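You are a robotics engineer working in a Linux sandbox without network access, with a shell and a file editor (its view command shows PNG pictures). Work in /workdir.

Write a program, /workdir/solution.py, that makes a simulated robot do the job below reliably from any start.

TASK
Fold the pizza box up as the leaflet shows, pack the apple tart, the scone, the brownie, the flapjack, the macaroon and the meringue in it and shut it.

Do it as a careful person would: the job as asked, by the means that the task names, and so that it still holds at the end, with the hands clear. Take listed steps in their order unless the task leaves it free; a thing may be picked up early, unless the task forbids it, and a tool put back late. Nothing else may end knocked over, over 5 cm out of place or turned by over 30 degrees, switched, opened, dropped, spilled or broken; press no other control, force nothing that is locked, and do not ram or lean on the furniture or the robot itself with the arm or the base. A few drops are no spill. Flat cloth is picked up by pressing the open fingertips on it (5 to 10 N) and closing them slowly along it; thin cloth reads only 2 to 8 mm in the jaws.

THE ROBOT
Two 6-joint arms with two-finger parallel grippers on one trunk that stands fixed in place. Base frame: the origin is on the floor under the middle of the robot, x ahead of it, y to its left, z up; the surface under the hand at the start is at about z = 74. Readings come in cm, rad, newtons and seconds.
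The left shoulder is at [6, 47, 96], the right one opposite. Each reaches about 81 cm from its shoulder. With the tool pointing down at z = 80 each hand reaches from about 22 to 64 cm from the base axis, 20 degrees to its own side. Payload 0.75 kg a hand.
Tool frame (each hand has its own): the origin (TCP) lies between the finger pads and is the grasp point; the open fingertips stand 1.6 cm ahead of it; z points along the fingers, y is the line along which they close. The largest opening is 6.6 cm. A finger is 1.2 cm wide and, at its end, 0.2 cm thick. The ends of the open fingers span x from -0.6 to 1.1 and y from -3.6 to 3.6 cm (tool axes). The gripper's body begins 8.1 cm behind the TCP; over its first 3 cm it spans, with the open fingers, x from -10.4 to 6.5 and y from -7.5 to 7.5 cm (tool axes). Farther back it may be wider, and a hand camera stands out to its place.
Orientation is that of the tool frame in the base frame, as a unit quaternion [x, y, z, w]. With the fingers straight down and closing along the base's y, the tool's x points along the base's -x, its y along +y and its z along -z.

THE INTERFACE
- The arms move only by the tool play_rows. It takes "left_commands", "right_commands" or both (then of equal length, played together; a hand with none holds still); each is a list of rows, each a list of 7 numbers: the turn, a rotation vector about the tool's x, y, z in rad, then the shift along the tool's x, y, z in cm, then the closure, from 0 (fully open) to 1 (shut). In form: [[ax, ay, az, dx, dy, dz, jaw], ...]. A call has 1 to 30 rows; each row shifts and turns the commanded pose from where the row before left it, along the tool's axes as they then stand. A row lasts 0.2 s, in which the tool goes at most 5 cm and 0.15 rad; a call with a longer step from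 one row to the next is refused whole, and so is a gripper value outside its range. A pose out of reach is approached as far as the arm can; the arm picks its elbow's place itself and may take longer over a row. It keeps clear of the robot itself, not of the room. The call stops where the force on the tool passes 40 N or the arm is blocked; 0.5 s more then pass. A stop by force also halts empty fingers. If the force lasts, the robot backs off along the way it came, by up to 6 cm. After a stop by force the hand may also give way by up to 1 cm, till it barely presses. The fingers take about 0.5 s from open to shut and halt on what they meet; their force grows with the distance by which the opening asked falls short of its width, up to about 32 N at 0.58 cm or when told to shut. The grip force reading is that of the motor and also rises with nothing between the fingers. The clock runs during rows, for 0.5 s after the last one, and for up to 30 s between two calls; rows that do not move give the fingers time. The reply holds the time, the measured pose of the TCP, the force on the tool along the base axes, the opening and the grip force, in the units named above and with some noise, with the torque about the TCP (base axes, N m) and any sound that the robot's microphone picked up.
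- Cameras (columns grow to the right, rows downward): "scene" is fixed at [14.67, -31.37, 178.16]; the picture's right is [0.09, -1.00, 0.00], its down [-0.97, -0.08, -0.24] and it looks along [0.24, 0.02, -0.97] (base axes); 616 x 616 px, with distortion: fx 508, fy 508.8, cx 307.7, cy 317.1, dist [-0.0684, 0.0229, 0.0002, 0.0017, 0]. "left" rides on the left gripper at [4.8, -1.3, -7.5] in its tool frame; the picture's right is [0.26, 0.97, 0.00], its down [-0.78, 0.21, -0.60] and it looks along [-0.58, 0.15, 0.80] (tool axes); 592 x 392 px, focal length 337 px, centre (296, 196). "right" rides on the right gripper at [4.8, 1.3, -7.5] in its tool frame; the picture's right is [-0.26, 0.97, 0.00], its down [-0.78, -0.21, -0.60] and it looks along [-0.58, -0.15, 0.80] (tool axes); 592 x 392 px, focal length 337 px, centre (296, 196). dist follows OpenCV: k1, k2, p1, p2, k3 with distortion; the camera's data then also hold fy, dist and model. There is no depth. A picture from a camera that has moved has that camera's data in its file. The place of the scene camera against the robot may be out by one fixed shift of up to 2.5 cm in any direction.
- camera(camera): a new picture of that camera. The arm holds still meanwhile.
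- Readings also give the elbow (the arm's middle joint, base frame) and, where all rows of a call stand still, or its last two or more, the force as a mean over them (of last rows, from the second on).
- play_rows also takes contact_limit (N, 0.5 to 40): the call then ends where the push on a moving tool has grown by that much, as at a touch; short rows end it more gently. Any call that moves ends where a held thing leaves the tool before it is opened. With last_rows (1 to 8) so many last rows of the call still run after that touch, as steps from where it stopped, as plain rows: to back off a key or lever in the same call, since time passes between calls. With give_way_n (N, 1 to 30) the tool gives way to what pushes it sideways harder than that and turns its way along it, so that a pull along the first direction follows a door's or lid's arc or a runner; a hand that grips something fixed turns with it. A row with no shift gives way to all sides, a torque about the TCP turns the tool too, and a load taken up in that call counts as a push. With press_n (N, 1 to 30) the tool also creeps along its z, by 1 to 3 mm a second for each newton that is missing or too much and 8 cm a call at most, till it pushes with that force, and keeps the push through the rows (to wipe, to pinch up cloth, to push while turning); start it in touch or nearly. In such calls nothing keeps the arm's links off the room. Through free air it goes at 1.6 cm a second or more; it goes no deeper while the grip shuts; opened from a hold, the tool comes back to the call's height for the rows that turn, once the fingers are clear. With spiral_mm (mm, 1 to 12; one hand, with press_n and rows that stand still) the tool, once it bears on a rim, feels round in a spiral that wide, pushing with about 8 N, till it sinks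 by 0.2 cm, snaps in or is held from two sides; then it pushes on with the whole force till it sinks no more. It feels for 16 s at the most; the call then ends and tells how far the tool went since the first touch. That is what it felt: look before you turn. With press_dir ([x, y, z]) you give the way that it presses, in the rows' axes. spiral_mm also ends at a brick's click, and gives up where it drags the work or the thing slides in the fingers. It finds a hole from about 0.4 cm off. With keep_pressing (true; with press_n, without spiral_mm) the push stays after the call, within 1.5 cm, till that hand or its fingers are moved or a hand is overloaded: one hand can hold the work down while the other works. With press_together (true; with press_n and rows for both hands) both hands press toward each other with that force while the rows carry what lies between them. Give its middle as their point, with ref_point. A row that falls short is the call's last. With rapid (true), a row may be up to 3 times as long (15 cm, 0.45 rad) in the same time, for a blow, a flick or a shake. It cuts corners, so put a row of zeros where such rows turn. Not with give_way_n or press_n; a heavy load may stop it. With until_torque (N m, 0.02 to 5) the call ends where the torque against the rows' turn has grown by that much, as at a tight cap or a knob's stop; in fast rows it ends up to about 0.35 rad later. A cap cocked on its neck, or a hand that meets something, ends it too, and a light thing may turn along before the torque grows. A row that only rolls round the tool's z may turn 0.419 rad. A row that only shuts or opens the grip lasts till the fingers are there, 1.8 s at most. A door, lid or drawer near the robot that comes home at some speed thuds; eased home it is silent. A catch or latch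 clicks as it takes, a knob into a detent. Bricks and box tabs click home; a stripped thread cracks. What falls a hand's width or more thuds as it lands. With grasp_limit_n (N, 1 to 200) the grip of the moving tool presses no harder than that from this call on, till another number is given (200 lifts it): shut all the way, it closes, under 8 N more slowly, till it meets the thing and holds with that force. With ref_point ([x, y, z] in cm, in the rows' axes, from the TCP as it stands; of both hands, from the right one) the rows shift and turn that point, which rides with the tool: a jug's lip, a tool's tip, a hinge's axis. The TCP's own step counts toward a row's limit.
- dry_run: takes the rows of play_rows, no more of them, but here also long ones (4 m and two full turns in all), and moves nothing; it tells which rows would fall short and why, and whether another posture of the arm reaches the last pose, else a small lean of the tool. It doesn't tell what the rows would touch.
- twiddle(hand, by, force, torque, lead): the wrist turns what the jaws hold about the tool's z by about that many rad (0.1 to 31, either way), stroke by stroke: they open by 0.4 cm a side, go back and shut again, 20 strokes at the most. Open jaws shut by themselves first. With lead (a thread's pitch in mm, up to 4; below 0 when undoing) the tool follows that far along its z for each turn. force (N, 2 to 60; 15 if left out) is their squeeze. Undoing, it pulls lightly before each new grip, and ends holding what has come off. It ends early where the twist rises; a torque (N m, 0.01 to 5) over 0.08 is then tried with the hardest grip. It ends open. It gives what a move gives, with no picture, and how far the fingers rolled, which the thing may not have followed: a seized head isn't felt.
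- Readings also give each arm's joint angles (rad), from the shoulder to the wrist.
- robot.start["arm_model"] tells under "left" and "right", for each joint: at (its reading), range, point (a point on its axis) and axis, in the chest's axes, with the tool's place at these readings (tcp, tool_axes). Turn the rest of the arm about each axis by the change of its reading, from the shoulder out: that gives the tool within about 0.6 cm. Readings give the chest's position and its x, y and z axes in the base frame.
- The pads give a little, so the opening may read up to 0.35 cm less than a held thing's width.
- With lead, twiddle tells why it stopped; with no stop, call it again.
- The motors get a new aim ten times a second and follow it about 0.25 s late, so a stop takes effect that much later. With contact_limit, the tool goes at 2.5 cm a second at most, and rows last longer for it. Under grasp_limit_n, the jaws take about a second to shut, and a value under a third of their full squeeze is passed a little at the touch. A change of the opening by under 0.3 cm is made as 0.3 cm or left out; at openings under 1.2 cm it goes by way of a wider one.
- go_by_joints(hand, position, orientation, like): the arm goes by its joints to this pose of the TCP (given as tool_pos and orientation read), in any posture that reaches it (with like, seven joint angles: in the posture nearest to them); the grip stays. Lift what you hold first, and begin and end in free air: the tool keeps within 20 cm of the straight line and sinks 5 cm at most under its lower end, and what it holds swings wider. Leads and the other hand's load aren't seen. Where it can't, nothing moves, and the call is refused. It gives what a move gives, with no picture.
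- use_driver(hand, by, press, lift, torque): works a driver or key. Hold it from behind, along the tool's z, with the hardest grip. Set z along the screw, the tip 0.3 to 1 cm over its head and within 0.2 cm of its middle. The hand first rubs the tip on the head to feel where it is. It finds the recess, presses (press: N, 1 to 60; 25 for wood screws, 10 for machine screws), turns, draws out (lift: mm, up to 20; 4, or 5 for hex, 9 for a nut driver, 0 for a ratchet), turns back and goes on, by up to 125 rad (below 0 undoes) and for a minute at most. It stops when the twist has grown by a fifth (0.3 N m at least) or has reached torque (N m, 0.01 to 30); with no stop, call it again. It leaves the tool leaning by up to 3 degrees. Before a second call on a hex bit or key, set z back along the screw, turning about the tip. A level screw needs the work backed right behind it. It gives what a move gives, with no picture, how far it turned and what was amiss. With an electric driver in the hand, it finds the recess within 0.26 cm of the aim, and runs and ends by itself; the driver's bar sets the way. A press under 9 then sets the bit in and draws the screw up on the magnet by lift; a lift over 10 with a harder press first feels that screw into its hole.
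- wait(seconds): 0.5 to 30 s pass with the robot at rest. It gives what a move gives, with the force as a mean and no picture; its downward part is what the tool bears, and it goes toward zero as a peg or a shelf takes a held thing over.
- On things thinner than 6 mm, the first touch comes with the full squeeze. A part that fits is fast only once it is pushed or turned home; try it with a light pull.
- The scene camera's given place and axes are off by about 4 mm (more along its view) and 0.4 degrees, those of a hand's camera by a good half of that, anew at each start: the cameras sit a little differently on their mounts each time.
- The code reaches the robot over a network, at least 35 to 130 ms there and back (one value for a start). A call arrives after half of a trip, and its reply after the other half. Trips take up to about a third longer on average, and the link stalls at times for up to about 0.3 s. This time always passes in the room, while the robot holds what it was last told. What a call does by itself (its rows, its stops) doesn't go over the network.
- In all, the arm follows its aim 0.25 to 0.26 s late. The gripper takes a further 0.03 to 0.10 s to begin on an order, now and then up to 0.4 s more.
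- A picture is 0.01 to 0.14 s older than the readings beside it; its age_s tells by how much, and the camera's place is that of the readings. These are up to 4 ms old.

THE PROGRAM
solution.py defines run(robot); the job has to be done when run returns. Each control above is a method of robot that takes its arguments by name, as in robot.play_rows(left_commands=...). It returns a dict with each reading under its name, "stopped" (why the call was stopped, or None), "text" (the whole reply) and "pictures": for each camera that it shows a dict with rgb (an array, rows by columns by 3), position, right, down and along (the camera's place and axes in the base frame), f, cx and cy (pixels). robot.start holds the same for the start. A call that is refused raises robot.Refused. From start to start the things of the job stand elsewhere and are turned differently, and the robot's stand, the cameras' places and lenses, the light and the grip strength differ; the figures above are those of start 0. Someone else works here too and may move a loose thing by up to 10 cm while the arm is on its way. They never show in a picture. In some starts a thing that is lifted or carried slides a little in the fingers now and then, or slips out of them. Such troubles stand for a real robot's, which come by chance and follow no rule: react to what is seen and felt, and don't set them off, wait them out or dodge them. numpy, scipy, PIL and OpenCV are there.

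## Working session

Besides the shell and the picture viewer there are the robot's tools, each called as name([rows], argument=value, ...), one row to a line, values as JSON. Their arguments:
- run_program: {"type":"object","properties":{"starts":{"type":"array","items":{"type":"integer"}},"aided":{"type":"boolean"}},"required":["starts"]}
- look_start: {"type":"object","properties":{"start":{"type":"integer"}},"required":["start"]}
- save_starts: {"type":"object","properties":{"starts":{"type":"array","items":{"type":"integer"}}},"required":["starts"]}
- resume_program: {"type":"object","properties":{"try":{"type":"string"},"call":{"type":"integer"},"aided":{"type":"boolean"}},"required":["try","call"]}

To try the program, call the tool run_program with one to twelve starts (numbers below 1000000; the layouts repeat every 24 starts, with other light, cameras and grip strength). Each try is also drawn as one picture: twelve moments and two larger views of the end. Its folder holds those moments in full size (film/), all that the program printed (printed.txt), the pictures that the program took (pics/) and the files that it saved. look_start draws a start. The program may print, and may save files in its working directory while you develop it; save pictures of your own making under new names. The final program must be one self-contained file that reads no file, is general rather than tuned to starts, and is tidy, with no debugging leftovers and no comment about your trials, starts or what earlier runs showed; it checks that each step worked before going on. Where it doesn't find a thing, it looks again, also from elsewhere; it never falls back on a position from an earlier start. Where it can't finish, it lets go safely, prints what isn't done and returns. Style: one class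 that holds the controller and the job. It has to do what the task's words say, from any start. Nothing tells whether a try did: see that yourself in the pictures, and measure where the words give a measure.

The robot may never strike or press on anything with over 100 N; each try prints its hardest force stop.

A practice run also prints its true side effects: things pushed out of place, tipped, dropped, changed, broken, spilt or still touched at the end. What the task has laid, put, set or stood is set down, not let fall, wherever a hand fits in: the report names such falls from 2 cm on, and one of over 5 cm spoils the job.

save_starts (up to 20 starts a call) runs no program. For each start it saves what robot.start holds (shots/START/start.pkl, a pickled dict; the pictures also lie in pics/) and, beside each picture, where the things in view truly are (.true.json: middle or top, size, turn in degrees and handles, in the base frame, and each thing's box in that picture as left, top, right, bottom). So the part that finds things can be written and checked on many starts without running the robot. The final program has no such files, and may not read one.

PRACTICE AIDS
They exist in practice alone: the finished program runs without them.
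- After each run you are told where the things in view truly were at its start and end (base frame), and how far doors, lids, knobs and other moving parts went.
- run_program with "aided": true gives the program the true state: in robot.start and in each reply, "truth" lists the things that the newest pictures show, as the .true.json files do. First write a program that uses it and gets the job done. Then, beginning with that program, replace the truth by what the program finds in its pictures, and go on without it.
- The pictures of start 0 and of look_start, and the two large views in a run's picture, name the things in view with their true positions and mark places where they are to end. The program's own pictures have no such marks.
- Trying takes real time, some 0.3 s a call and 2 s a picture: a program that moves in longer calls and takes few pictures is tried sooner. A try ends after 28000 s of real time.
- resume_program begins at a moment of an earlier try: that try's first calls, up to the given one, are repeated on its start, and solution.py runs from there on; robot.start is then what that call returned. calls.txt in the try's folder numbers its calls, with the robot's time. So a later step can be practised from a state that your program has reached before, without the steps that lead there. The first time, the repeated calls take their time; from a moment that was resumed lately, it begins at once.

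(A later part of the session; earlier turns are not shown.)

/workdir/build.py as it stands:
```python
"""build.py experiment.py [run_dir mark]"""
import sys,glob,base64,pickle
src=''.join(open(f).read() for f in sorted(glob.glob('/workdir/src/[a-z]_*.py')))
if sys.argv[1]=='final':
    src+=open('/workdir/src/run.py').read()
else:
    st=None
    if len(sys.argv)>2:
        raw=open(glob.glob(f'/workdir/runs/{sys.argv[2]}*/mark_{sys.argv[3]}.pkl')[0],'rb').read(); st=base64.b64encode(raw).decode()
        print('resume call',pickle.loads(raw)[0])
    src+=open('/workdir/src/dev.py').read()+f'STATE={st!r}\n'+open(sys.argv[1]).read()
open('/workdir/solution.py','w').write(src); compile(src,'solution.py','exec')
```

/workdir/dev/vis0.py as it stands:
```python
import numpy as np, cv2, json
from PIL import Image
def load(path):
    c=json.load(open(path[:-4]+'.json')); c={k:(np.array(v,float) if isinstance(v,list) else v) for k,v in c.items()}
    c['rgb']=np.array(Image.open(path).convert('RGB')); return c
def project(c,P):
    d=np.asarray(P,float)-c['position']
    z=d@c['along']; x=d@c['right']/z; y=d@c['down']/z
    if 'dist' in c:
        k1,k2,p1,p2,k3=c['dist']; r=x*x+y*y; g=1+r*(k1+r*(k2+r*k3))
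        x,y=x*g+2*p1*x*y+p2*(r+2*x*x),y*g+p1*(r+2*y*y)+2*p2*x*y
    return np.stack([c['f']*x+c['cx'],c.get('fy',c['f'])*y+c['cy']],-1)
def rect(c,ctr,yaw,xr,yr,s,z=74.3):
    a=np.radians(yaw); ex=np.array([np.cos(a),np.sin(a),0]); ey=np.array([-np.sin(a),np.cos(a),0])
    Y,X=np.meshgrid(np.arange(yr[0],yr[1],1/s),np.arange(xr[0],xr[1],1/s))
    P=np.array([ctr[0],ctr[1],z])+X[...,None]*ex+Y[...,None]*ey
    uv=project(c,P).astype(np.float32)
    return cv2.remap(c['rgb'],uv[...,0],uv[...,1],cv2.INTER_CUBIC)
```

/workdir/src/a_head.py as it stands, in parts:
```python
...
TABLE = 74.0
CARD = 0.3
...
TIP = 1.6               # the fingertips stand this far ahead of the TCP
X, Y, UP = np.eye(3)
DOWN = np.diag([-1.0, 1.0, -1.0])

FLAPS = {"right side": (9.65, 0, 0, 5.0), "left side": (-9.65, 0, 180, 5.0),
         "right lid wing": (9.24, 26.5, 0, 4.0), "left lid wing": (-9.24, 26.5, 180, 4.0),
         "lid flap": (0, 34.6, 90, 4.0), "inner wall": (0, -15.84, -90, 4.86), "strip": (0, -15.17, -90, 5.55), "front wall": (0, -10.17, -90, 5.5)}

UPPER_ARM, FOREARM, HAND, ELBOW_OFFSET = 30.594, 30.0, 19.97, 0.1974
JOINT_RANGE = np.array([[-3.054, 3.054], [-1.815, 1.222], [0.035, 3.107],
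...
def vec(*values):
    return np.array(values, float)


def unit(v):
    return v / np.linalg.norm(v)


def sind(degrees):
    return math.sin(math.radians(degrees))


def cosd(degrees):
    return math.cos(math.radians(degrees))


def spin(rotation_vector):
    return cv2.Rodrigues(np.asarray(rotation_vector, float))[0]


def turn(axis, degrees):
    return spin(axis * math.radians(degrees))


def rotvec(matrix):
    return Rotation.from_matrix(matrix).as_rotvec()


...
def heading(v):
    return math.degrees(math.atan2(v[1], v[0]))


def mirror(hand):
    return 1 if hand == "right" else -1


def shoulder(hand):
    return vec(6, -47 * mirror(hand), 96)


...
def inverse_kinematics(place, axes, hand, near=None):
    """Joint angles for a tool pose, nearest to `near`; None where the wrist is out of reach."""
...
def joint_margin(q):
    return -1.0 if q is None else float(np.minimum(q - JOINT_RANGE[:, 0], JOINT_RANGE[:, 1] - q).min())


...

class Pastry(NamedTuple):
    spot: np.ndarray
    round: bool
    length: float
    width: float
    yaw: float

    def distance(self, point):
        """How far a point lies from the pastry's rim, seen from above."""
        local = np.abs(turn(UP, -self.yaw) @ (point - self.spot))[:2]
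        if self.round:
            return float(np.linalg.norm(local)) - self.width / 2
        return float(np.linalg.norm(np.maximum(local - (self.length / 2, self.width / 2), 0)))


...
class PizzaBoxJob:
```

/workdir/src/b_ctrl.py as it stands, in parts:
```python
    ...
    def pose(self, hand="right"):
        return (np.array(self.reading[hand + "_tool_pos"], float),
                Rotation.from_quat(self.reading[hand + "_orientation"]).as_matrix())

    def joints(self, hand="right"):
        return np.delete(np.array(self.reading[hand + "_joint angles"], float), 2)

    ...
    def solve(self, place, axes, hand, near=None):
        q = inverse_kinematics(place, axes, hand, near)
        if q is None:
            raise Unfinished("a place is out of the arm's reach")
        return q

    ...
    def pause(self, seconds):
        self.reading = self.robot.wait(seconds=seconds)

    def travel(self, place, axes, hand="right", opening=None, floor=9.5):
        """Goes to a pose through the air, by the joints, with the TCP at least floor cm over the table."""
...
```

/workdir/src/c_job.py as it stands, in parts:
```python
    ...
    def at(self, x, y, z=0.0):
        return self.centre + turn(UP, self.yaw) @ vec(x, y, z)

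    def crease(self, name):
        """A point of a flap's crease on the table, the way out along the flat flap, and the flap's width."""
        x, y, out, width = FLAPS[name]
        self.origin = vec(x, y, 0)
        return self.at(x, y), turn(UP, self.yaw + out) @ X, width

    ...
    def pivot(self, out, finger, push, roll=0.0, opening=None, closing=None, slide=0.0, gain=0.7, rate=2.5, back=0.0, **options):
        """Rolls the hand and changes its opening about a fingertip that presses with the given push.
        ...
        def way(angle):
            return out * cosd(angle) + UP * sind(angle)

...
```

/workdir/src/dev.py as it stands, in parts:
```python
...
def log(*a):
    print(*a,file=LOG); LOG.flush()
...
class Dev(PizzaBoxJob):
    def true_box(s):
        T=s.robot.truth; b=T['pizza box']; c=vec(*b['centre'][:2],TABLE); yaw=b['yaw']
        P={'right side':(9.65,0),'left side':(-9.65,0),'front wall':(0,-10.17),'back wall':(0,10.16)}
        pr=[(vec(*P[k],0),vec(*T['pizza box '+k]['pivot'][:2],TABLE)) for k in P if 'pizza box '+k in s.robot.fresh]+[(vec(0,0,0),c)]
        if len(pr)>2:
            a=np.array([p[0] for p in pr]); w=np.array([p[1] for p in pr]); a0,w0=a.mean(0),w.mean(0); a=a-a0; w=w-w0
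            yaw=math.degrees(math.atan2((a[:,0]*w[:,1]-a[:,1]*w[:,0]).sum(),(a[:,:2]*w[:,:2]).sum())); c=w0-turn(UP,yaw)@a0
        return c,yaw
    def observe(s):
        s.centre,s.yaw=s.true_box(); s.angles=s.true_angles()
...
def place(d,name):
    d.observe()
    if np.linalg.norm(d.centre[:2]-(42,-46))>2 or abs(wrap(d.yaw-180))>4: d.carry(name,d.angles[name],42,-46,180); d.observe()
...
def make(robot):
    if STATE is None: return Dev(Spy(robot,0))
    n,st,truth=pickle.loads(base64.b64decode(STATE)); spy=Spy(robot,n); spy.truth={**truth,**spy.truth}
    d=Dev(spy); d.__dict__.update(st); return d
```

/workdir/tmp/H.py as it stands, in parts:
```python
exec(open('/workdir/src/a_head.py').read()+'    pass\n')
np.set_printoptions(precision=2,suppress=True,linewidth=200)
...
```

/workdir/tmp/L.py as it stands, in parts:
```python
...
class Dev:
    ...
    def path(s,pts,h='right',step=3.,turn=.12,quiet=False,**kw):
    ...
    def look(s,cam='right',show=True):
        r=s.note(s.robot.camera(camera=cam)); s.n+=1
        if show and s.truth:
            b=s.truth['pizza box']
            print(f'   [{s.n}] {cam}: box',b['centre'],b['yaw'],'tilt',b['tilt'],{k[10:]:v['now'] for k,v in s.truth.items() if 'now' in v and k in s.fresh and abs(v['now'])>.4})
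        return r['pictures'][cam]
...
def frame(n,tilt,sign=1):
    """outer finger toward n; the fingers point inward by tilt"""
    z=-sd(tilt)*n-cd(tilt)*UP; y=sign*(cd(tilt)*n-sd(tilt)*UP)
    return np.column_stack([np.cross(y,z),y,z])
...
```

View /workdir/tmp/a.png

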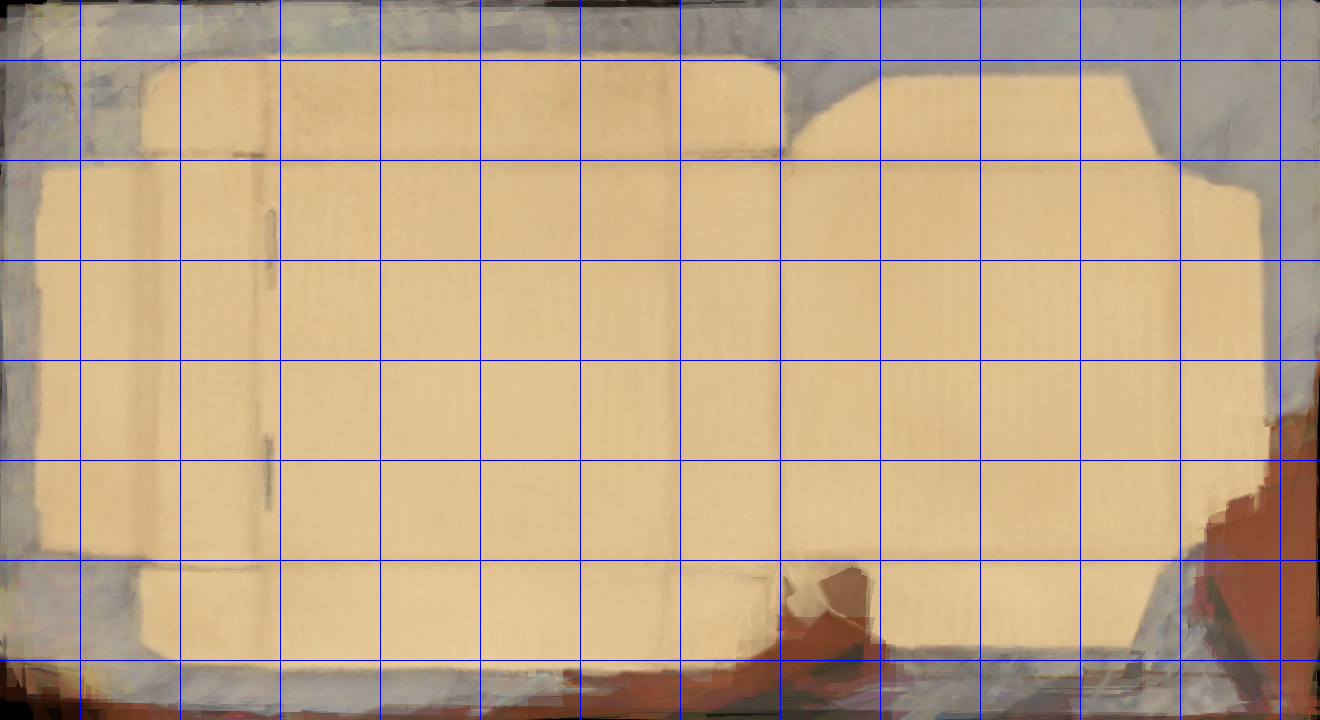

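```bash
cd /workdir; python3 - <<'EOF'
import json,glob,collections
for cam in ('scene','right','left'):
    cs=[json.load(open(f'shots/{n}/pics/000_{cam}.json')) for n in range(24)]
    print(cam,collections.Counter(tuple(c.keys()) for c in cs), {c.get('model') for c in cs}, min(c['f'] for c in cs),max(c['f'] for c in cs))
    if cam=='scene': print([ [round(v) for v in c['position']] for c in cs])
import numpy as np
rows=collections.defaultdict(list)
for n in range(24):
  for cam in ('scene','right'):
    T={t['name']:t for t in json.load(open(f'shots/{n}/pics/000_{cam}.true.json'))['things']}
    if 'pizza box' not in T: continue
    b=T['pizza box']; 
    ax=[t for k,t in T.items() if 'pivot' in t]
    if len(ax)<3: continue
    a=np.radians(b['yaw']); R=np.array([[np.cos(a),np.sin(a)],[-np.sin(a),np.cos(a)]])
    rows['size'].append(b['size'])
    for t in ax:
        rows[t['name']].append([*(R@(np.array(t['centre'][:2])-b['centre'][:2])),*(R@(np.array(t['pivot'][:2])-b['centre'][:2]))])
for k,v in rows.items(): print(k,len(v),np.round(np.mean(v,0),2),np.round(np.std(v,0),2))
EOF
```

```text
scene Counter({('position', 'right', 'down', 'along', 'f', 'cx', 'cy', 'fy', 'dist', 'model', 'age_s'): 24}) {'radial'} 478.1 774.6
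[[15, -31, 178], [4, -35, 217], [28, -29, 181], [23, -37, 176], [20, -31, 181], [-3, -37, 211], [6, -31, 211], [9, -29, 175], [-6, 36, 225], [19, -14, 204], [12, -41, 176], [-5, -40, 203], [8, -67, 204], [0, -38, 208], [24, -45, 184], [25, -41, 179], [34, -98, 152], [8, -62, 205], [12, -14, 169], [-5, -31, 203], [11, -22, 199], [14, -31, 181], [-8, -15, 229], [21, -69, 210]]
right Counter({('position', 'right', 'down', 'along', 'f', 'cx', 'cy', 'age_s'): 24}) {None} 337.1 337.1
left Counter({('position', 'right', 'down', 'along', 'f', 'cx', 'cy', 'age_s'): 24}) {None} 337.1 337.1
size 48 [19.3 20.3  0.3] [0. 0. 0.]
pizza box right side 46 [12.15 -0.02  9.64 -0.02] [0.04 0.08 0.04 0.07]
pizza box back wall 34 [-0.02 12.65 -0.02 10.16] [0.08 0.04 0.07 0.04]
pizza box left side 34 [-1.217e+01 -1.000e-02 -9.670e+00 -0.000e+00] [0.05 0.07 0.04 0.07]
pizza box front wall 48 [-1.000e-02 -1.268e+01 -1.000e-02 -1.017e+01] [0.07 0.04 0.06 0.05]
pizza box right back ear 36 [12.13 12.62 12.21  9.82] [0.09 0.08 0.07 0.08]
pizza box wall top 46 [ -0.   -15.53  -0.02 -15.17] [0.09 0.04 0.07 0.04]
pizza box right front ear 42 [ 12.13 -12.76  12.21  -9.83] [0.07 0.08 0.06 0.08]
pizza box left back ear 14 [-12.15  12.63 -12.24   9.79] [0.07 0.05 0.08 0.05]
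pizza box inner wall 34 [-1.000e-02 -1.831e+01 -2.000e-02 -1.584e+01] [0.08 0.04 0.07 0.05]
pizza box left front ear 22 [-12.15 -12.75 -12.21  -9.81] [0.08 0.07 0.06 0.08]
pizza box left lid wing 2 [-11.31  25.11  -9.37  24.77] [0. 0. 0. 0.]
pizza box lid 2 [-0.13 24.91 -0.09 15.23] [0. 0. 0. 0.]
pizza box right lid wing 2 [11.17 25.22  9.11 24.85] [0. 0. 0. 0.]
```

```bash
cd /workdir; mkdir -p tmp/src_old2; cp src/*.py tmp/src_old2/; python3 - <<'EOF'
s=open('src/a_head.py').read()
a=s.index('FLAPS = {'); b=s.index('UPPER_ARM, FOREARM')
s=s[:a]+s[b:]
a=s.index('class Pastry(')
s=s[:a]+'''class Panel(NamedTuple):
    """A part of the flat blank, in the box's frame: x to its right side, y toward the lid."""
    parent: str
    crease: tuple       # a point on the crease by which it hangs on its parent
    out: float          # the heading from that crease across the panel
    outline: tuple

    @property
    def width(self):
        return float(((np.array(self.outline) - self.crease) @ vec(cosd(self.out), sind(self.out))).max())


def across(parent, *half):
    """A panel that spans the blank's middle line, from the right half of its outline."""
    return Panel(parent, (0, half[0][1]), math.copysign(90, half[-1][1] - half[0][1]),
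                 (*half, *((-x, y) for x, y in half[::-1])))


def pair(name, parent, crease, out, *outline):
    """A panel of the right half and its mirror image."""
    return {f"{side} {name}": Panel(parent.format(side), (sign * crease[0], crease[1]), 90 + sign * (out - 90),
                                    tuple((sign * x, y) for x, y in outline)) for side, sign in (("right", 1), ("left", -1))}


PANELS = {
    "base": across(None, (9.65, -10.17), (9.65, 10.16)),
    **pair("side", "base", (9.65, 0), 0, (9.65, -9.82), (14.65, -9.82), (14.65, 9.82), (9.65, 9.82)),
    **pair("front ear", "{} side", (9.65, -9.82), -90,
           (9.8, -9.82), (14.65, -9.82), (14.65, -13.5), (14.2, -14.9), (13.4, -15.7), (9.8, -15.7)),
    **pair("back ear", "{} side", (9.65, 9.82), 90,
           (9.8, 9.82), (14.65, 9.82), (14.65, 13.2), (14.2, 14.6), (13.4, 15.4), (9.8, 15.4)),
    "front wall": across("base", (9.6, -10.17), (9.6, -15.17)),
    "wall top": across("front wall", (9.5, -15.17), (9.5, -15.84)),
    "inner wall": across("wall top", (9.3, -15.84), (9.3, -20.75)),
    "back wall": across("base", (9.6, 10.16), (9.6, 15.23)),
    "lid": across("back wall", (9.24, 15.23), (9.24, 34.6)),
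    **pair("wing", "lid", (9.24, 26.5), 0,
           (9.24, 15.6), (11.1, 16.7), (12.4, 18.2), (13.4, 20.1), (13.4, 31.9), (9.24, 33.5)),
    "flap": across("lid", (8.9, 34.6), (7.6, 38.7)),
}


def panel_frames(angles):
    """For each panel the turn and the shift that take it from the flat blank to its folded place."""
    frames = {"base": (np.eye(3), np.zeros(3))}
    for name, (parent, crease, out, _) in list(PANELS.items())[1:]:
        hinge, fold = vec(*crease, CARD / 2), turn(vec(sind(out), -cosd(out), 0), angles[name])
        axes, shift = frames[parent]
        frames[name] = axes @ fold, shift + axes @ (hinge - fold @ hinge)
    return frames


def panel_edges(outline):
    """The start, the end and the outward normal of each edge of an outline."""
    corners = np.array([(*corner, 0) for corner in outline], float)
    ends = np.roll(corners, -1, axis=0)
    normals = np.cross(ends - corners, UP) / np.linalg.norm(ends - corners, axis=1, keepdims=True)
    return corners, ends, normals * np.sign(np.sum(normals * (corners - corners.mean(0)), axis=1, keepdims=True))


def rim_points(spacing=0.5):
    """Points along the edges of all panels: the panel's number, the place and the outward normal of each."""
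    points = [(number, start + (end - start) * part, normal) for number, panel in enumerate(PANELS.values())
              for start, end, normal in zip(*panel_edges(panel.outline))
              for count in [math.ceil(np.linalg.norm(end - start) / spacing)] for part in (np.arange(count) + 0.5) / count]
    return tuple(np.array(column) for column in zip(*points))


EDGES = {name: panel_edges(panel.outline) for name, panel in PANELS.items()}
RIM_PANEL, RIM_PLACE, RIM_NORMAL = rim_points()


def pinhole(picture):
    """The picture without its lens's distortion, as the logarithm of each colour."""
    f, centre = picture["f"], vec(picture["cx"], picture["cy"])
    rgb = np.ascontiguousarray(picture["rgb"], np.float32)
    if "dist" in picture:
        lens, plain = (np.array([[f, 0, centre[0]], [0, fy, centre[1]], [0, 0, 1]]) for fy in (picture["fy"], f))
        rgb = cv2.undistort(rgb, lens, np.array(picture["dist"], float), None, plain)
    axes = np.column_stack([unit(np.array(picture[name], float)) for name in ("right", "down", "along")])
    return View(np.log(cv2.GaussianBlur(rgb, (0, 0), 0.8) + 6), np.array(picture["position"], float), axes, f, centre)


class View(NamedTuple):
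    colours: np.ndarray
    place: np.ndarray
    axes: np.ndarray
    f: float
    centre: np.ndarray

    def pixels(self, points):
        local = (points - self.place) @ self.axes
        return self.centre + self.f * local[..., :2] / np.maximum(local[..., 2:], 0.5)

    def rays(self, pixels):
        rays = np.concatenate([(pixels - self.centre) / self.f, np.ones_like(pixels[..., :1])], axis=-1) @ self.axes.T
        return rays / np.linalg.norm(rays, axis=-1, keepdims=True)

    def seen_from(self, axes, origin):
        """The same view with the camera's place given in another frame."""
        return self._replace(place=(self.place - origin) @ axes, axes=axes.T @ self.axes)


def sample(image, pixels):
    pixels = pixels.astype(np.float32)
    return cv2.remap(image, pixels[..., 0], pixels[..., 1], cv2.INTER_LINEAR, borderValue=[math.nan] * 4)


'''+s[a:]
open('src/a_head.py','w').write(s)
EOF
cat > src/e_see.py <<'EOF'

    # ---------------------------------------------------------------- seeing the box

    def card_distance(self, view, frames, pixels):
        """How far from the camera the rays through these pixels meet the folded card."""
        rays, nearest = view.rays(pixels), np.full(len(pixels), np.inf)
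        for name, (axes, shift) in frames.items():
            start, way, (corners, _, normals) = (view.place - shift) @ axes, rays @ axes, EDGES[name]
            for face in (0, CARD):
                distance = (face - start[2]) / np.where(np.abs(way[:, 2]) < 1e-6, 1e-6, way[:, 2])
                inside = ((start + way * distance[:, None]) @ normals.T <= np.sum(corners * normals, axis=1)).all(axis=1)
                nearest = np.where(inside & (distance > 0), np.minimum(nearest, distance), nearest)
        return nearest

    def folded(self, frames, which, points, shifted=True):
        axes, shifts = (np.array(part)[RIM_PANEL[which]] for part in zip(*frames.values()))
        return np.einsum("nij,nj->ni", axes, points) + shifts * shifted

    def outline(self, view, angles):
        """The rim points that show as edges: their numbers, flat places, pixels and normals, and which have the table behind them."""
        frames, every = panel_frames(angles), np.arange(len(RIM_PANEL))
        places = self.folded(frames, every, RIM_PLACE)
        pixels = view.pixels(places)
        along, outward, face = (view.pixels(places + self.folded(frames, every, way, False)) - pixels for way in
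                                (0.1 * np.cross(RIM_NORMAL, UP), 0.1 * RIM_NORMAL, np.tile(CARD * UP, (len(every), 1))))
        normals = along[:, ::-1] * (1, -1) / (np.linalg.norm(along, axis=1, keepdims=True) + 1e-9)
        normals *= np.where(np.sum(normals * outward, axis=1, keepdims=True) < 0, -1, 1)
        upper = np.sum(normals * face, axis=1, keepdims=True) > 0
        pixels, distance = pixels + upper * face, np.linalg.norm(places - view.place, axis=1)
        size = vec(*view.colours.shape[1::-1])
        which = np.flatnonzero((np.abs(pixels - size / 2) < size / 2 - 4).all(axis=1))
        step = normals[which] * view.f / distance[which, None]
        before, behind, beyond = (self.card_distance(view, frames, pixels[which] + step * cm) - distance[which]
                                  for cm in (-0.06, 0.1, 0.45))
        shown = (before > -1) & (behind > 1.2) & (beyond > 1.2)
        which = which[shown]
        return (which, RIM_PLACE[which] + upper[which] * CARD * UP, pixels[which], normals[which],
                np.isinf(behind[shown]) & np.isinf(beyond[shown]))

    def edge_layers(self, view):
        """How yellow and how bright each pixel is; what the black fingers hide is left out."""
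        red, green, blue = np.moveaxis(view.colours, -1, 0)
        layers = np.dstack([1.7 * green - blue - 0.7 * red, (red + green) / 2])
        dark = ((red < np.percentile(red, 85) - 1.05) & (layers[..., 0] < np.percentile(layers[..., 0], 85))).astype(np.uint8)
        fingers = cv2.dilate(cv2.morphologyEx(dark, cv2.MORPH_OPEN, np.ones((9, 9), np.uint8)), np.ones((9, 9), np.uint8))
        layers[fingers > 0] = math.nan
        return layers

    def edge_strength(self, layers, pixels, normals, on_table, reach):
        """How much of an edge there is at each whole pixel from -reach to reach along the normals."""
        steps = np.arange(-reach - 2, reach + 3)[None, :, None]
        profile = np.mean([sample(layers, (pixels + side * normals[:, ::-1] * (1, -1))[:, None] + steps * normals[:, None])
                           for side in (-2, 0, 2)], axis=0)
        drop = (profile[:, :-4] + profile[:, 1:-3] - profile[:, 3:-1] - profile[:, 4:]) / 2
        return np.where(on_table[:, None], drop[..., 0] / 0.15, np.abs(drop[..., 1]) / 0.3)

    def fit_box(self, view, pivot, pose, angles, free, doubt, reaches):
        """Moves the box and the free creases till the model's edges lie on those of the picture.

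        pose is the box's (axes, origin); it tips about the pivot. doubt is how far off the pose (cm, degrees) and each
        free crease may be. Returns the pose, the angles and the share of each panel's visible rim that was found."""
        layers, change = self.edge_layers(view), np.zeros(len(doubt))

        def changed(by):
            tip = spin(np.radians(vec(*by[3:5], 0)))
            return ((tip @ turn(UP, by[5]) @ pose[0], pivot + tip @ (pose[1] + by[:3] - pivot)),
                    {**angles, **{name: angles[name] + more for name, more in zip(free, by[6:])}})

        def offsets(by):
            to_pose, to_angles = changed(by)
            moved = view.seen_from(*to_pose).pixels(self.folded(panel_frames(to_angles), which, places))
            return np.sum((moved - pixels) * normals, axis=1)

        for reach in reaches:
            now_pose, now_angles = changed(change)
            which, places, pixels, normals, on_table = self.outline(view.seen_from(*now_pose), now_angles)
            if len(which) < 20:
                return pose, angles, {}
            strength = self.edge_strength(layers, pixels, normals, on_table, reach)
            clear = np.isfinite(strength[:, reach])
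            strength = np.nan_to_num(strength)
            best = np.argmax(strength[:, 1:-1] * (1 - 0.4 * np.linspace(-1, 1, 2 * reach - 1) ** 2), axis=1) + 1
            before, peak, after = (strength[np.arange(len(best)), best + side] for side in (-1, 0, 1))
            found = best - reach + np.clip((after - before) / np.maximum(4 * peak - 2 * before - 2 * after, 1e-3), -1, 1)
            weight = np.clip((peak - 0.25) / 0.35, 0, 1) * clear * np.where(on_table | (reach < 10), 1, 0.1)
            here = offsets(change)
            slopes = np.column_stack([(offsets(change + 0.01 * one) - here) / 0.01 for one in np.eye(len(doubt))])
            step = np.zeros(len(doubt))
            for scale in np.geomspace(reach, max(reach / 6, 0.8), 6):
                robust = weight / (1 + ((found - here - slopes @ step) / scale) ** 2) / (4 * scale ** 2 + 4)
                step = np.linalg.solve(slopes.T @ (slopes * robust[:, None]) + np.diag(doubt ** -2.0),
                                       slopes.T @ (robust * (found - here)) - change / doubt ** 2)
            change += step
        matched = (peak > 0.35) & (np.abs(found - here - slopes @ step) < 1.6)
        self._debug = pixels, normals, on_table, clear, matched, found - here - slopes @ step, which
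        counts = {name: (int(np.sum(matched & clear & own)), int(np.sum(clear & own)))
                  for number, name in enumerate(PANELS) for own in [RIM_PANEL[which] == number]}
        return *changed(change), counts
EOF
cat > dev/V.py <<'EOF'
import sys,glob,json; sys.path.insert(0,'/workdir/dev')
exec(''.join(open(f).read() for f in sorted(glob.glob('/workdir/src/[a-z]_*.py'))))
from vis0 import load
from PIL import Image
np.set_printoptions(precision=2,suppress=True,linewidth=200)
J=PizzaBoxJob.__new__(PizzaBoxJob)
FLAT=dict.fromkeys(PANELS,0.0)
def true_pose(things):
    T={t['name']:t for t in things}; b=T['pizza box']; c=vec(*b['centre'][:2],TABLE); yaw=b['yaw']
    P={'right side':(9.65,0),'left side':(-9.65,0),'front wall':(0,-10.17),'back wall':(0,10.16)}
    if all(abs(t.get('now',0))<1 for t in things): P.update({'wall top':(0,-15.17),'inner wall':(0,-15.84),'right back ear':(12.22,9.82),'right front ear':(12.22,-9.82),'left back ear':(-12.22,9.82),'left front ear':(-12.22,-9.82)})
    pr=[(vec(*P[k],0),vec(*T['pizza box '+k]['pivot'][:2],TABLE)) for k in P if 'pizza box '+k in T]+[(vec(0,0,0),c)]
    if len(pr)>2:
        a=np.array([p[0] for p in pr]); w=np.array([p[1] for p in pr]); a0,w0=a.mean(0),w.mean(0); a=a-a0; w=w-w0
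        yaw=math.degrees(math.atan2((a[:,0]*w[:,1]-a[:,1]*w[:,0]).sum(),(a[:,:2]*w[:,:2]).sum())); c=w0-turn(UP,yaw)@a0
    return c,yaw
def tips_of(view,hand):
    m=mirror(hand); C=np.column_stack([unit(vec(-0.26*m,0.97,0)),unit(vec(-0.78,-0.21*m,-0.6)),unit(vec(-0.58,-0.15*m,0.8))])
    R=view.axes@np.linalg.inv(C); return view.place+R@(vec(0,0,TIP)-vec(4.8,1.3*m,-7.5))
def overlay(view,text='',s=1):
    im=np.clip(np.exp(view.colours)-6,0,255).astype(np.uint8); im=cv2.resize(im,None,fx=s,fy=s,interpolation=cv2.INTER_CUBIC)
    for p,n,t,c,m in zip(*J._debug[:5]):
        cv2.circle(im,tuple(np.round((p+.5)*s*16-8).astype(int).tolist()),20,(90,90,255) if not c else ((0,220,0) if t else (0,255,255)) if m else (255,0,0),-1,cv2.LINE_AA,4)
    for k,l in enumerate(text.split('\n')): cv2.putText(im,l,(4,im.shape[0]-6-14*k),0,0.42,(255,255,0),1)
    return im
def sheet(ims,cols,out='/workdir/tmp/m.png',s=1):
    h=max(i.shape[0] for i in ims); w=max(i.shape[1] for i in ims); M=np.zeros((h*-(-len(ims)//cols),w*cols,3),np.uint8)
    for k,i in enumerate(ims): M[k//cols*h:k//cols*h+i.shape[0],k%cols*w:k%cols*w+i.shape[1]]=i
    Image.fromarray(cv2.resize(M,None,fx=s,fy=s,interpolation=cv2.INTER_AREA)).save(out)
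EOF
cat > tmp/t.py <<'EOF'
exec(open('/workdir/dev/V.py').read())
import collections,time
ims=[]; res=collections.defaultdict(list)
for n in range(24):
    v=pinhole(load(f'shots/{n}/pics/000_right.png')); c,yaw=true_pose(json.load(open(f'shots/{n}/pics/000_scene.true.json'))['things'])
    p=tips_of(v,'right'); t=time.time()
    (R,o),ang,cnt=J.fit_box(v,p,(turn(UP,yaw),c),FLAT,[],vec(1.5,1.5,0.7,3,3,4),(40,24,12,6,4,4))
    e=np.degrees(rotvec(turn(UP,yaw)@R.T)); b=R.T@(p-o); tp=c+turn(UP,yaw)@b
    print(n,'tip',p,'err',tp-p,'rot',e,sum(c[0] for c in cnt.values()),sum(c[1] for c in cnt.values()),f'{time.time()-t:.2f}')
    if cnt: ims.append(overlay(v,str(n)))
sheet(ims[:9],3,s=0.85)
EOF
python3 tmp/t.py
```

```text
0 tip [ 36.11 -38.45  96.89] err [-0.52 -0.51 -0.13] rot [-1.    0.82  2.68] 109 117 0.05
1 tip [ 38.64 -29.76 102.95] err [-0.67 -0.27  0.12] rot [ 0.97  3.34 -0.15] 128 136 0.05
2 tip [ 42.88 -34.54  97.28] err [0.04 0.33 0.25] rot [-1.65 -0.23  0.56] 86 98 0.05
3 tip [ 39.65 -34.04  96.06] err [-0.02  0.44 -0.04] rot [ 0.73 -0.45  0.4 ] 86 89 0.05
4 tip [ 34.43 -23.75 100.26] err [ 0.16  0.66 -0.2 ] rot [ 0.01 -0.43 -0.12] 135 152 0.05
5 tip [ 34.87 -23.01 101.85] err [-0.35 -0.12  0.03] rot [ 1.22  1.22 -4.97] 185 212 0.06
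6 tip [ 42.68 -39.68  96.19] err [ 0.34 -0.41 -0.04] rot [-0.3  -0.33 -1.64] 108 115 0.04
7 tip [ 44.01 -40.24 101.13] err [-0.68  0.16 -0.14] rot [ 2.48  1.24 -0.83] 133 147 0.04
8 tip [ 36.67 -31.02  96.21] err [ 0.29 -0.29  0.16] rot [-1.36 -2.13  1.91] 106 121 0.04
9 tip [ 31.4  -16.25 103.16] err [ 0.2  -0.92 -0.05] rot [-1.18 -1.21  0.94] 221 228 0.06
10 tip [ 38.09 -26.89  95.47] err [ 0.21  0.06 -0.13] rot [-2.37 -1.87  0.7 ] 82 90 0.05
11 tip [ 43.18 -27.86 100.64] err [ 0.19 -0.49 -0.58] rot [ 2.75 -1.5  -5.13] 59 91 0.04
12 tip [ 34.88 -32.58 101.4 ] err [-0.32  0.16 -0.1 ] rot [ 1.86  1.06 -1.32] 115 141 0.05
13 tip [ 44.48 -33.85  98.4 ] err [ 0.31 -0.14 -0.05] rot [-2.76 -1.54  0.25] 114 117 0.05
14 tip [ 43.04 -37.31 105.23] err [ 0.16  0.21 -0.06] rot [-3.16  0.49  1.38] 185 188 0.05
15 tip [ 41.63 -35.84  99.06] err [-0.09  0.92  0.16] rot [ 2.93 -0.43 -3.28] 113 120 0.04
16 tip [ 30.94 -17.18 105.44] err [-0.83  0.26  0.03] rot [ 2.39 -0.18 -3.44] 235 239 0.06
17 tip [ 40.2  -31.28 104.62] err [-0.34  0.03 -0.28] rot [ 2.46  0.4  -4.32] 191 202 0.05
18 tip [ 46.25 -36.28  97.61] err [-0.49  0.61  0.14] rot [ 2.57  0.12 -0.9 ] 100 117 0.05
19 tip [ 35.38 -22.12 105.04] err [ 0.24 -0.51 -0.34] rot [-3.15 -2.54  1.74] 142 152 0.05
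20 tip [ 33.09 -25.41 103.11] err [ 0.47 -0.87  0.07] rot [-2.09 -1.36  2.3 ] 129 141 0.05
21 tip [ 36.75 -27.07 104.67] err [-0.85  0.81  0.03] rot [ 6.11 -0.92 -3.26] 212 231 0.06
22 tip [ 32.94 -25.77 103.93] err [-0.38  0.32  0.15] rot [ 2.41 -2.65  4.18] 137 146 0.05
23 tip [ 35.41 -30.84  95.04] err [-0.39 -0.2  -0.12] rot [ 2.    1.42 -1.26] 102 123 0.05
```

View /workdir/tmp/m.png

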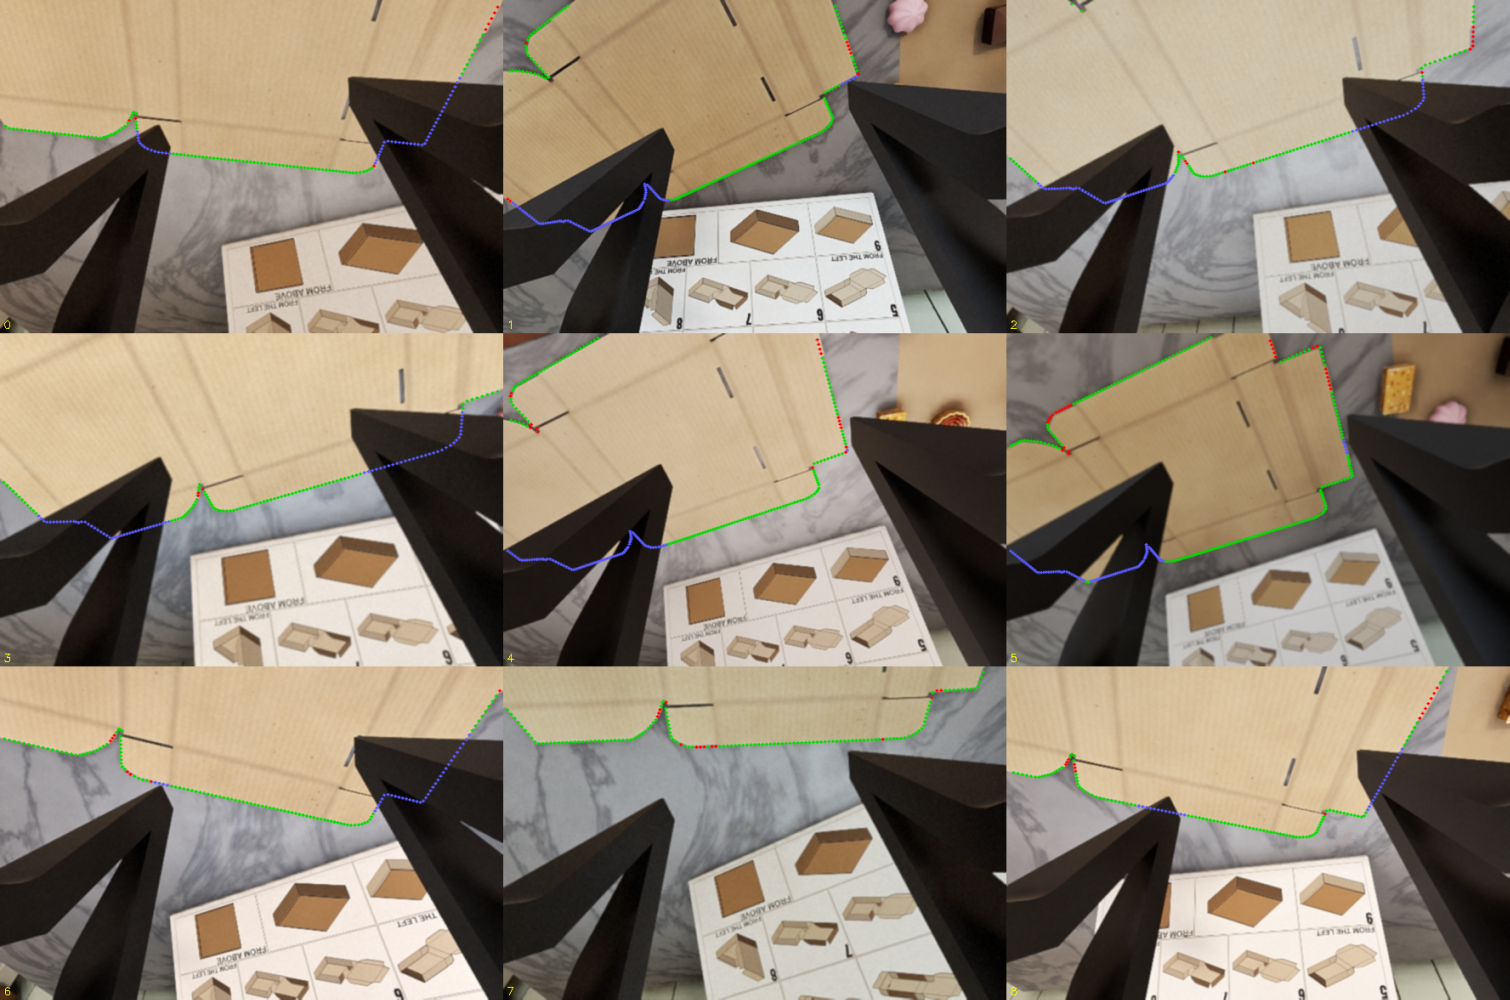

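```bash
cd /workdir; python3 - <<'EOF'
s=open('src/c_job.py').read()
s=s.replace("        x, y, out, width = FLAPS[name]\n","        (x, y), out, width = PANELS[name].crease, PANELS[name].out, PANELS[name].width\n")
open('src/c_job.py','w').write(s)
EOF
cat > tmp/e.py <<'EOF'
def run(robot):
    d=make(robot); d.observe(); rng=np.random.default_rng(1); data=[]
    d.travel(vec(32,35,100),DOWN,'left')
    for hand,count in (('right',26),('left',10)):
        n=0
        if hand=='left': d.travel(vec(24,-76,104),turn(UP,-60)@DOWN)
        while n<count:
            spot=d.at(*( [(0,-14),(10,0),(-10,0),(8,14),(-8,14),(0,30),(8,-12),(-8,-12)][n%8] if hand=='right' else (rng.uniform(-6,6),-12)))
            axes=turn(UP,heading(spot-shoulder(hand))+rng.uniform(-130,130))@turn(unit(vec(*rng.normal(size=2),0)),rng.choice([0,0,15,30]))@DOWN
            h=rng.uniform(12,22); look=axes@unit(vec(-0.35,-0.1*mirror(hand),0.9)); cam=spot-look*(h+8)/-look[2]
            place=cam-axes@vec(4.8,1.3*mirror(hand),-7.5)
            q=inverse_kinematics(place,axes,hand)
            if joint_margin(q)<0.2 or place[0]<27 or place[0]>60 or q[4]<0.3 or place[2]<83: 
                if rng.random()<0.02: n+=1
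                continue
            d.travel(place,axes,hand,floor=14); d.pause(0.5)
            r=d.robot.camera(camera=hand); p=r['pictures'][hand]
            data.append(dict(hand=hand,pic=p,q=d.joints(hand),pose=d.pose(hand),drag=d.drag[hand].copy(),box=d.true_box(),chest=(r.get('chest position'),r.get('chest axes')))); n+=1
    pickle.dump(data,open('calib.pkl','wb'))
EOF
python3 build.py tmp/e.py
```

```text
(no output)
```

run_program(starts=[21,5,14], aided=true)

```text
start 21: the program ran to its end; ended at 188 s after 109 calls; force stops 0; side effects: none; picture: runs/078_start21/film.png
truly, at the start (base frame, cm): pizza box middle [51.6, -34.2, 74.1], turned -176.0 degrees; apple tart middle [39.5, 8.8, 74.9], turned -104.0 degrees; pizza box inside top [51.6, -34.3, 74.3], turned -176.0 degrees; scone middle [37.5, -5.3, 75.2], turned -58.0 degrees; brownie middle [48.5, 5.8, 75.0], turned -65.0 degrees; flapjack middle [49.4, -6.0, 74.9], turned 5.0 degrees; macaroon middle [59.3, 2.0, 75.2], turned -88.0 degrees; meringue middle [56.2, -7.2, 75.2], turned -90.0 degrees; pizza box right front ear middle [38.6, -22.3, 74.1], turned to -0.0 degrees (shut 90.0, open 0.0); pizza box right side middle [39.4, -35.0, 74.1], turned to 0.0 degrees (shut 90.0, open 0.0); pizza box front wall middle [50.7, -21.5, 74.1], turned to -0.0 degrees (shut 90.0, open 0.0); pizza box wall top middle [50.5, -18.7, 74.1], turned to -0.0 degrees (shut 90.0, open 0.0); pizza box inner wall middle [50.3, -15.9, 74.1], turned to 0.0 degrees (shut 90.0, open 0.0); pizza box right back ear middle [40.4, -47.6, 74.1], turned to 0.0 degrees (shut 90.0, open 0.0); pizza box back wall middle [52.5, -46.8, 74.1], turned to -0.0 degrees (shut 90.0, open 0.0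); pizza box left front ear middle [62.8, -20.6, 74.1], turned to -0.0 degrees (shut 90.0, open 0.0)
truly, at the end (base frame, cm): pizza box middle [51.6, -34.2, 74.1], turned -176.0 degrees; apple tart middle [39.5, 8.8, 74.9], turned -104.0 degrees; pizza box inside top [51.6, -34.3, 74.3], turned -176.0 degrees; scone middle [37.5, -5.3, 75.2], turned -58.0 degrees; brownie middle [48.5, 5.8, 75.0], turned -65.0 degrees; flapjack middle [49.4, -6.0, 74.9], turned 5.0 degrees; macaroon middle [59.3, 2.0, 75.2], turned -88.0 degrees; meringue middle [56.2, -7.2, 75.2], turned -90.0 degrees; pizza box right front ear middle [38.6, -22.3, 74.1], turned to -0.0 degrees (shut 90.0, open 0.0); pizza box inner wall middle [50.3, -15.9, 74.1], turned to 0.0 degrees (shut 90.0, open 0.0); pizza box wall top middle [50.5, -18.7, 74.1], turned to -0.0 degrees (shut 90.0, open 0.0); pizza box front wall middle [50.7, -21.5, 74.1], turned to -0.0 degrees (shut 90.0, open 0.0); pizza box right lid wing middle [42.2, -60.1, 74.1], turned to 0.0 degrees (shut 90.0, open 0.0); pizza box right side middle [39.4, -35.0, 74.1], turned to 0.0 degrees (shut 90.0, open 0.0); pizza box left front ear middle [62.8, -20.6, 74.1], turned to -0.0 degrees (shut 90.0, open 0.0); pizza box lid flap middle [54.2, -70.6, 74.1], turned to 0.0 degrees (shut 90.0, open 0.0)
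truly, parts that move: pizza box right front ear turns from 90 (shut) to 0 (open) degrees: -0 at the start, -0 to -0 on the way, -0 at the end; pizza box right side turns from 90 (shut) to 0 (open) degrees: 0 at the start, 0 to 0 on the way, 0 at the end; pizza box front wall turns from 90 (shut) to 0 (open) degrees: -0 at the start, -0 to -0 on the way, -0 at the end; pizza box wall top turns from 90 (shut) to 0 (open) degrees: -0 at the start, -0 to -0 on the way, -0 at the end; pizza box inner wall turns from 90 (shut) to 0 (open) degrees: 0 at the start, 0 to 0 on the way, 0 at the end; pizza box right back ear turns from 90 (shut) to 0 (open) degrees: 0 at the start, 0 to 0 on the way, 0 at the end; pizza box back wall turns from 90 (shut) to 0 (open) degrees: -0 at the start, -0 to -0 on the way, -0 at the end; pizza box left front ear turns from 90 (shut) to 0 (open) degrees: -0 at the start, -0 to -0 on the way, -0 at the end

start 5: the program ran to its end; ended at 198 s after 113 calls; force stops 0; side effects: none; picture: runs/078_start5/film.png
truly, at the start (base frame, cm): pizza box middle [46.6, -36.6, 74.1], turned -177.0 degrees; apple tart middle [35.1, 6.3, 74.9], turned -94.0 degrees; pizza box inside top [46.6, -36.7, 74.3], turned -177.0 degrees; scone middle [33.6, -4.1, 75.2], turned -60.0 degrees; brownie middle [44.7, 5.3, 75.0], turned -99.0 degrees; flapjack middle [44.0, -8.6, 74.9], turned -11.0 degrees; macaroon middle [58.8, -7.7, 75.2], turned -88.0 degrees; meringue middle [50.1, -2.5, 75.2], turned -104.0 degrees; pizza box right front ear middle [33.9, -24.4, 74.1], turned to -0.0 degrees (shut 90.0, open 0.0); pizza box front wall middle [46.0, -23.9, 74.1], turned to -0.0 degrees (shut 90.0, open 0.0); pizza box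 wall top middle [45.9, -21.1, 74.1], turned to -0.0 degrees (shut 90.0, open 0.0); pizza box inner wall middle [45.7, -18.3, 74.1], turned to 0.0 degrees (shut 90.0, open 0.0); pizza box right side middle [34.4, -37.1, 74.1], turned to 0.0 degrees (shut 90.0, open 0.0); pizza box left front ear middle [58.1, -23.3, 74.1], turned to -0.0 degrees (shut 90.0, open 0.0); pizza box right back ear middle [35.0, -49.7, 74.1], turned to 0.0 degrees (shut 90.0, open 0.0); pizza box left side middle [58.7, -36.0, 74.1], turned to 0.0 degrees (shut 90.0, open 0.0)
truly, at the end (base frame, cm): pizza box middle [46.6, -36.6, 74.1], turned -177.0 degrees; apple tart middle [35.1, 6.3, 74.9], turned -94.0 degrees; pizza box inside top [46.6, -36.7, 74.3], turned -177.0 degrees; scone middle [33.6, -4.1, 75.2], turned -60.0 degrees; brownie middle [44.7, 5.3, 75.0], turned -99.0 degrees; flapjack middle [44.0, -8.6, 74.9], turned -11.0 degrees; macaroon middle [58.8, -7.7, 75.2], turned -88.0 degrees; meringue middle [50.1, -2.5, 75.2], turned -104.0 degrees; pizza box right front ear middle [33.9, -24.4, 74.1], turned to -0.0 degrees (shut 90.0, open 0.0); pizza box inner wall middle [45.7, -18.3, 74.1], turned to 0.0 degrees (shut 90.0, open 0.0); pizza box wall top middle [45.9, -21.1, 74.1], turned to -0.0 degrees (shut 90.0, open 0.0); pizza box front wall middle [46.0, -23.9, 74.1], turned to -0.0 degrees (shut 90.0, open 0.0); pizza box right side middle [34.4, -37.1, 74.1], turned to 0.0 degrees (shut 90.0, open 0.0); pizza box right lid wing middle [36.5, -62.2, 74.1], turned to 0.0 degrees (shut 90.0, open 0.0); pizza box left front ear middle [58.1, -23.3, 74.1], turned to -0.0 degrees (shut 90.0, open 0.0); pizza box lid flap middle [48.2, -73.0, 74.1], turned to 0.0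 degrees (shut 90.0, open 0.0)
truly, parts that move: pizza box right front ear turns from 90 (shut) to 0 (open) degrees: -0 at the start, -0 to -0 on the way, -0 at the end; pizza box front wall turns from 90 (shut) to 0 (open) degrees: -0 at the start, -0 to -0 on the way, -0 at the end; pizza box wall top turns from 90 (shut) to 0 (open) degrees: -0 at the start, -0 to -0 on the way, -0 at the end; pizza box inner wall turns from 90 (shut) to 0 (open) degrees: 0 at the start, 0 to 0 on the way, 0 at the end; pizza box right side turns from 90 (shut) to 0 (open) degrees: 0 at the start, 0 to 0 on the way, 0 at the end; pizza box left front ear turns from 90 (shut) to 0 (open) degrees: -0 at the start, -0 to -0 on the way, -0 at the end; pizza box right back ear turns from 90 (shut) to 0 (open) degrees: 0 at the start, 0 to 0 on the way, 0 at the end; pizza box left side turns from 90 (shut) to 0 (open) degrees: 0 at the start, 0 to 0 on the way, 0 at the end

start 14: the program ran to its end; ended at 184 s after 109 calls; force stops 0; side effects: none; picture: runs/078_start14/film.png
truly, at the start (base frame, cm): pizza box middle [47.8, -35.1, 74.1], turned -164.0 degrees; apple tart middle [41.2, 5.9, 74.9], turned -105.0 degrees; pizza box inside top [47.9, -35.2, 74.3], turned -164.0 degrees; scone middle [36.2, -5.0, 75.2], turned -75.0 degrees; brownie middle [48.0, 4.8, 75.0], turned -71.0 degrees; flapjack middle [56.2, -12.4, 74.9], turned 8.0 degrees; macaroon middle [46.6, -2.7, 75.2], turned -105.0 degrees; meringue middle [56.5, -5.8, 75.2], turned -65.0 degrees; pizza box right side middle [36.2, -38.4, 74.1], turned to 0.0 degrees (shut 90.0, open 0.0); pizza box back wall middle [51.4, -47.2, 74.1], turned to -0.0 degrees (shut 90.0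, open 0.0); pizza box right back ear middle [39.7, -50.6, 74.1], turned to 0.0 degrees (shut 90.0, open 0.0); pizza box front wall middle [44.3, -22.9, 74.1], turned to -0.0 degrees (shut 90.0, open 0.0); pizza box right front ear middle [32.6, -26.2, 74.1], turned to -0.0 degrees (shut 90.0, open 0.0); pizza box wall top middle [43.5, -20.2, 74.1], turned to -0.0 degrees (shut 90.0, open 0.0); pizza box left side middle [59.5, -31.7, 74.1], turned to 0.0 degrees (shut 90.0, open 0.0); pizza box inner wall middle [42.8, -17.5, 74.1], turned to 0.0 degrees (shut 90.0, open 0.0)
truly, at the end (base frame, cm): pizza box middle [47.8, -35.1, 74.1], turned -164.0 degrees; pizza box inside top [47.9, -35.2, 74.3], turned -164.0 degrees; scone middle [36.2, -5.0, 75.2], turned -75.0 degrees; brownie middle [48.0, 4.8, 75.0], turned -71.0 degrees; flapjack middle [56.2, -12.4, 74.9], turned 8.0 degrees; macaroon middle [46.6, -2.7, 75.2], turned -105.0 degrees; meringue middle [56.5, -5.8, 75.2], turned -65.0 degrees; pizza box inner wall middle [42.8, -17.5, 74.1], turned to 0.0 degrees (shut 90.0, open 0.0); pizza box wall top middle [43.5, -20.2, 74.1], turned to -0.0 degrees (shut 90.0, open 0.0); pizza box front wall middle [44.3, -22.9, 74.1], turned to -0.0 degrees (shut 90.0, open 0.0); pizza box right front ear middle [32.6, -26.2, 74.1], turned to -0.0 degrees (shut 90.0, open 0.0); pizza box left front ear middle [56.0, -19.4, 74.1], turned to -0.0 degrees (shut 90.0, open 0.0); pizza box right side middle [36.2, -38.4, 74.1], turned to 0.0 degrees (shut 90.0, open 0.0); pizza box left side middle [59.5, -31.7, 74.1], turned to 0.0 degrees (shut 90.0, open 0.0); pizza box right lid wing middle [44.1, -62.3, 74.1], turned to 0.0 degrees (shut 90.0, open 0.0); pizza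 box right back ear middle [39.7, -50.6, 74.1], turned to 0.0 degrees (shut 90.0, open 0.0)
truly, parts that move: pizza box right side turns from 90 (shut) to 0 (open) degrees: 0 at the start, 0 to 0 on the way, 0 at the end; pizza box back wall turns from 90 (shut) to 0 (open) degrees: -0 at the start, -0 to -0 on the way, -0 at the end; pizza box right back ear turns from 90 (shut) to 0 (open) degrees: 0 at the start, 0 to 0 on the way, 0 at the end; pizza box front wall turns from 90 (shut) to 0 (open) degrees: -0 at the start, -0 to -0 on the way, -0 at the end; pizza box right front ear turns from 90 (shut) to 0 (open) degrees: -0 at the start, -0 to -0 on the way, -0 at the end; pizza box wall top turns from 90 (shut) to 0 (open) degrees: -0 at the start, -0 to -0 on the way, -0 at the end; pizza box left side turns from 90 (shut) to 0 (open) degrees: 0 at the start, 0 to 0 on the way, 0 at the end; pizza box inner wall turns from 90 (shut) to 0 (open) degrees: 0 at the start, 0 to 0 on the way, 0 at the end
```

```bash
cd /workdir; ls -la --time-style=full-iso runs/078*/calib.pkl runs/079*/calib.pkl runs/080*/calib.pkl; cat runs/07[89]*/log.txt runs/080*/log.txt
```

```text
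-rw-r--r-- 1 agent agent 23696765 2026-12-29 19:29:04.504668605 +0000 runs/078_start14/calib.pkl
-rw-r--r-- 1 agent agent 24393728 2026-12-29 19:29:11.436668897 +0000 runs/078_start21/calib.pkl
-rw-r--r-- 1 agent agent 24393725 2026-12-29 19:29:15.876669085 +0000 runs/078_start5/calib.pklls: cannot access 'runs/079*/calib.pkl': No such file or directory
ls: cannot access 'runs/080*/calib.pkl': No such file or directory
cat: 'runs/080*/log.txt': No such file or directory
```

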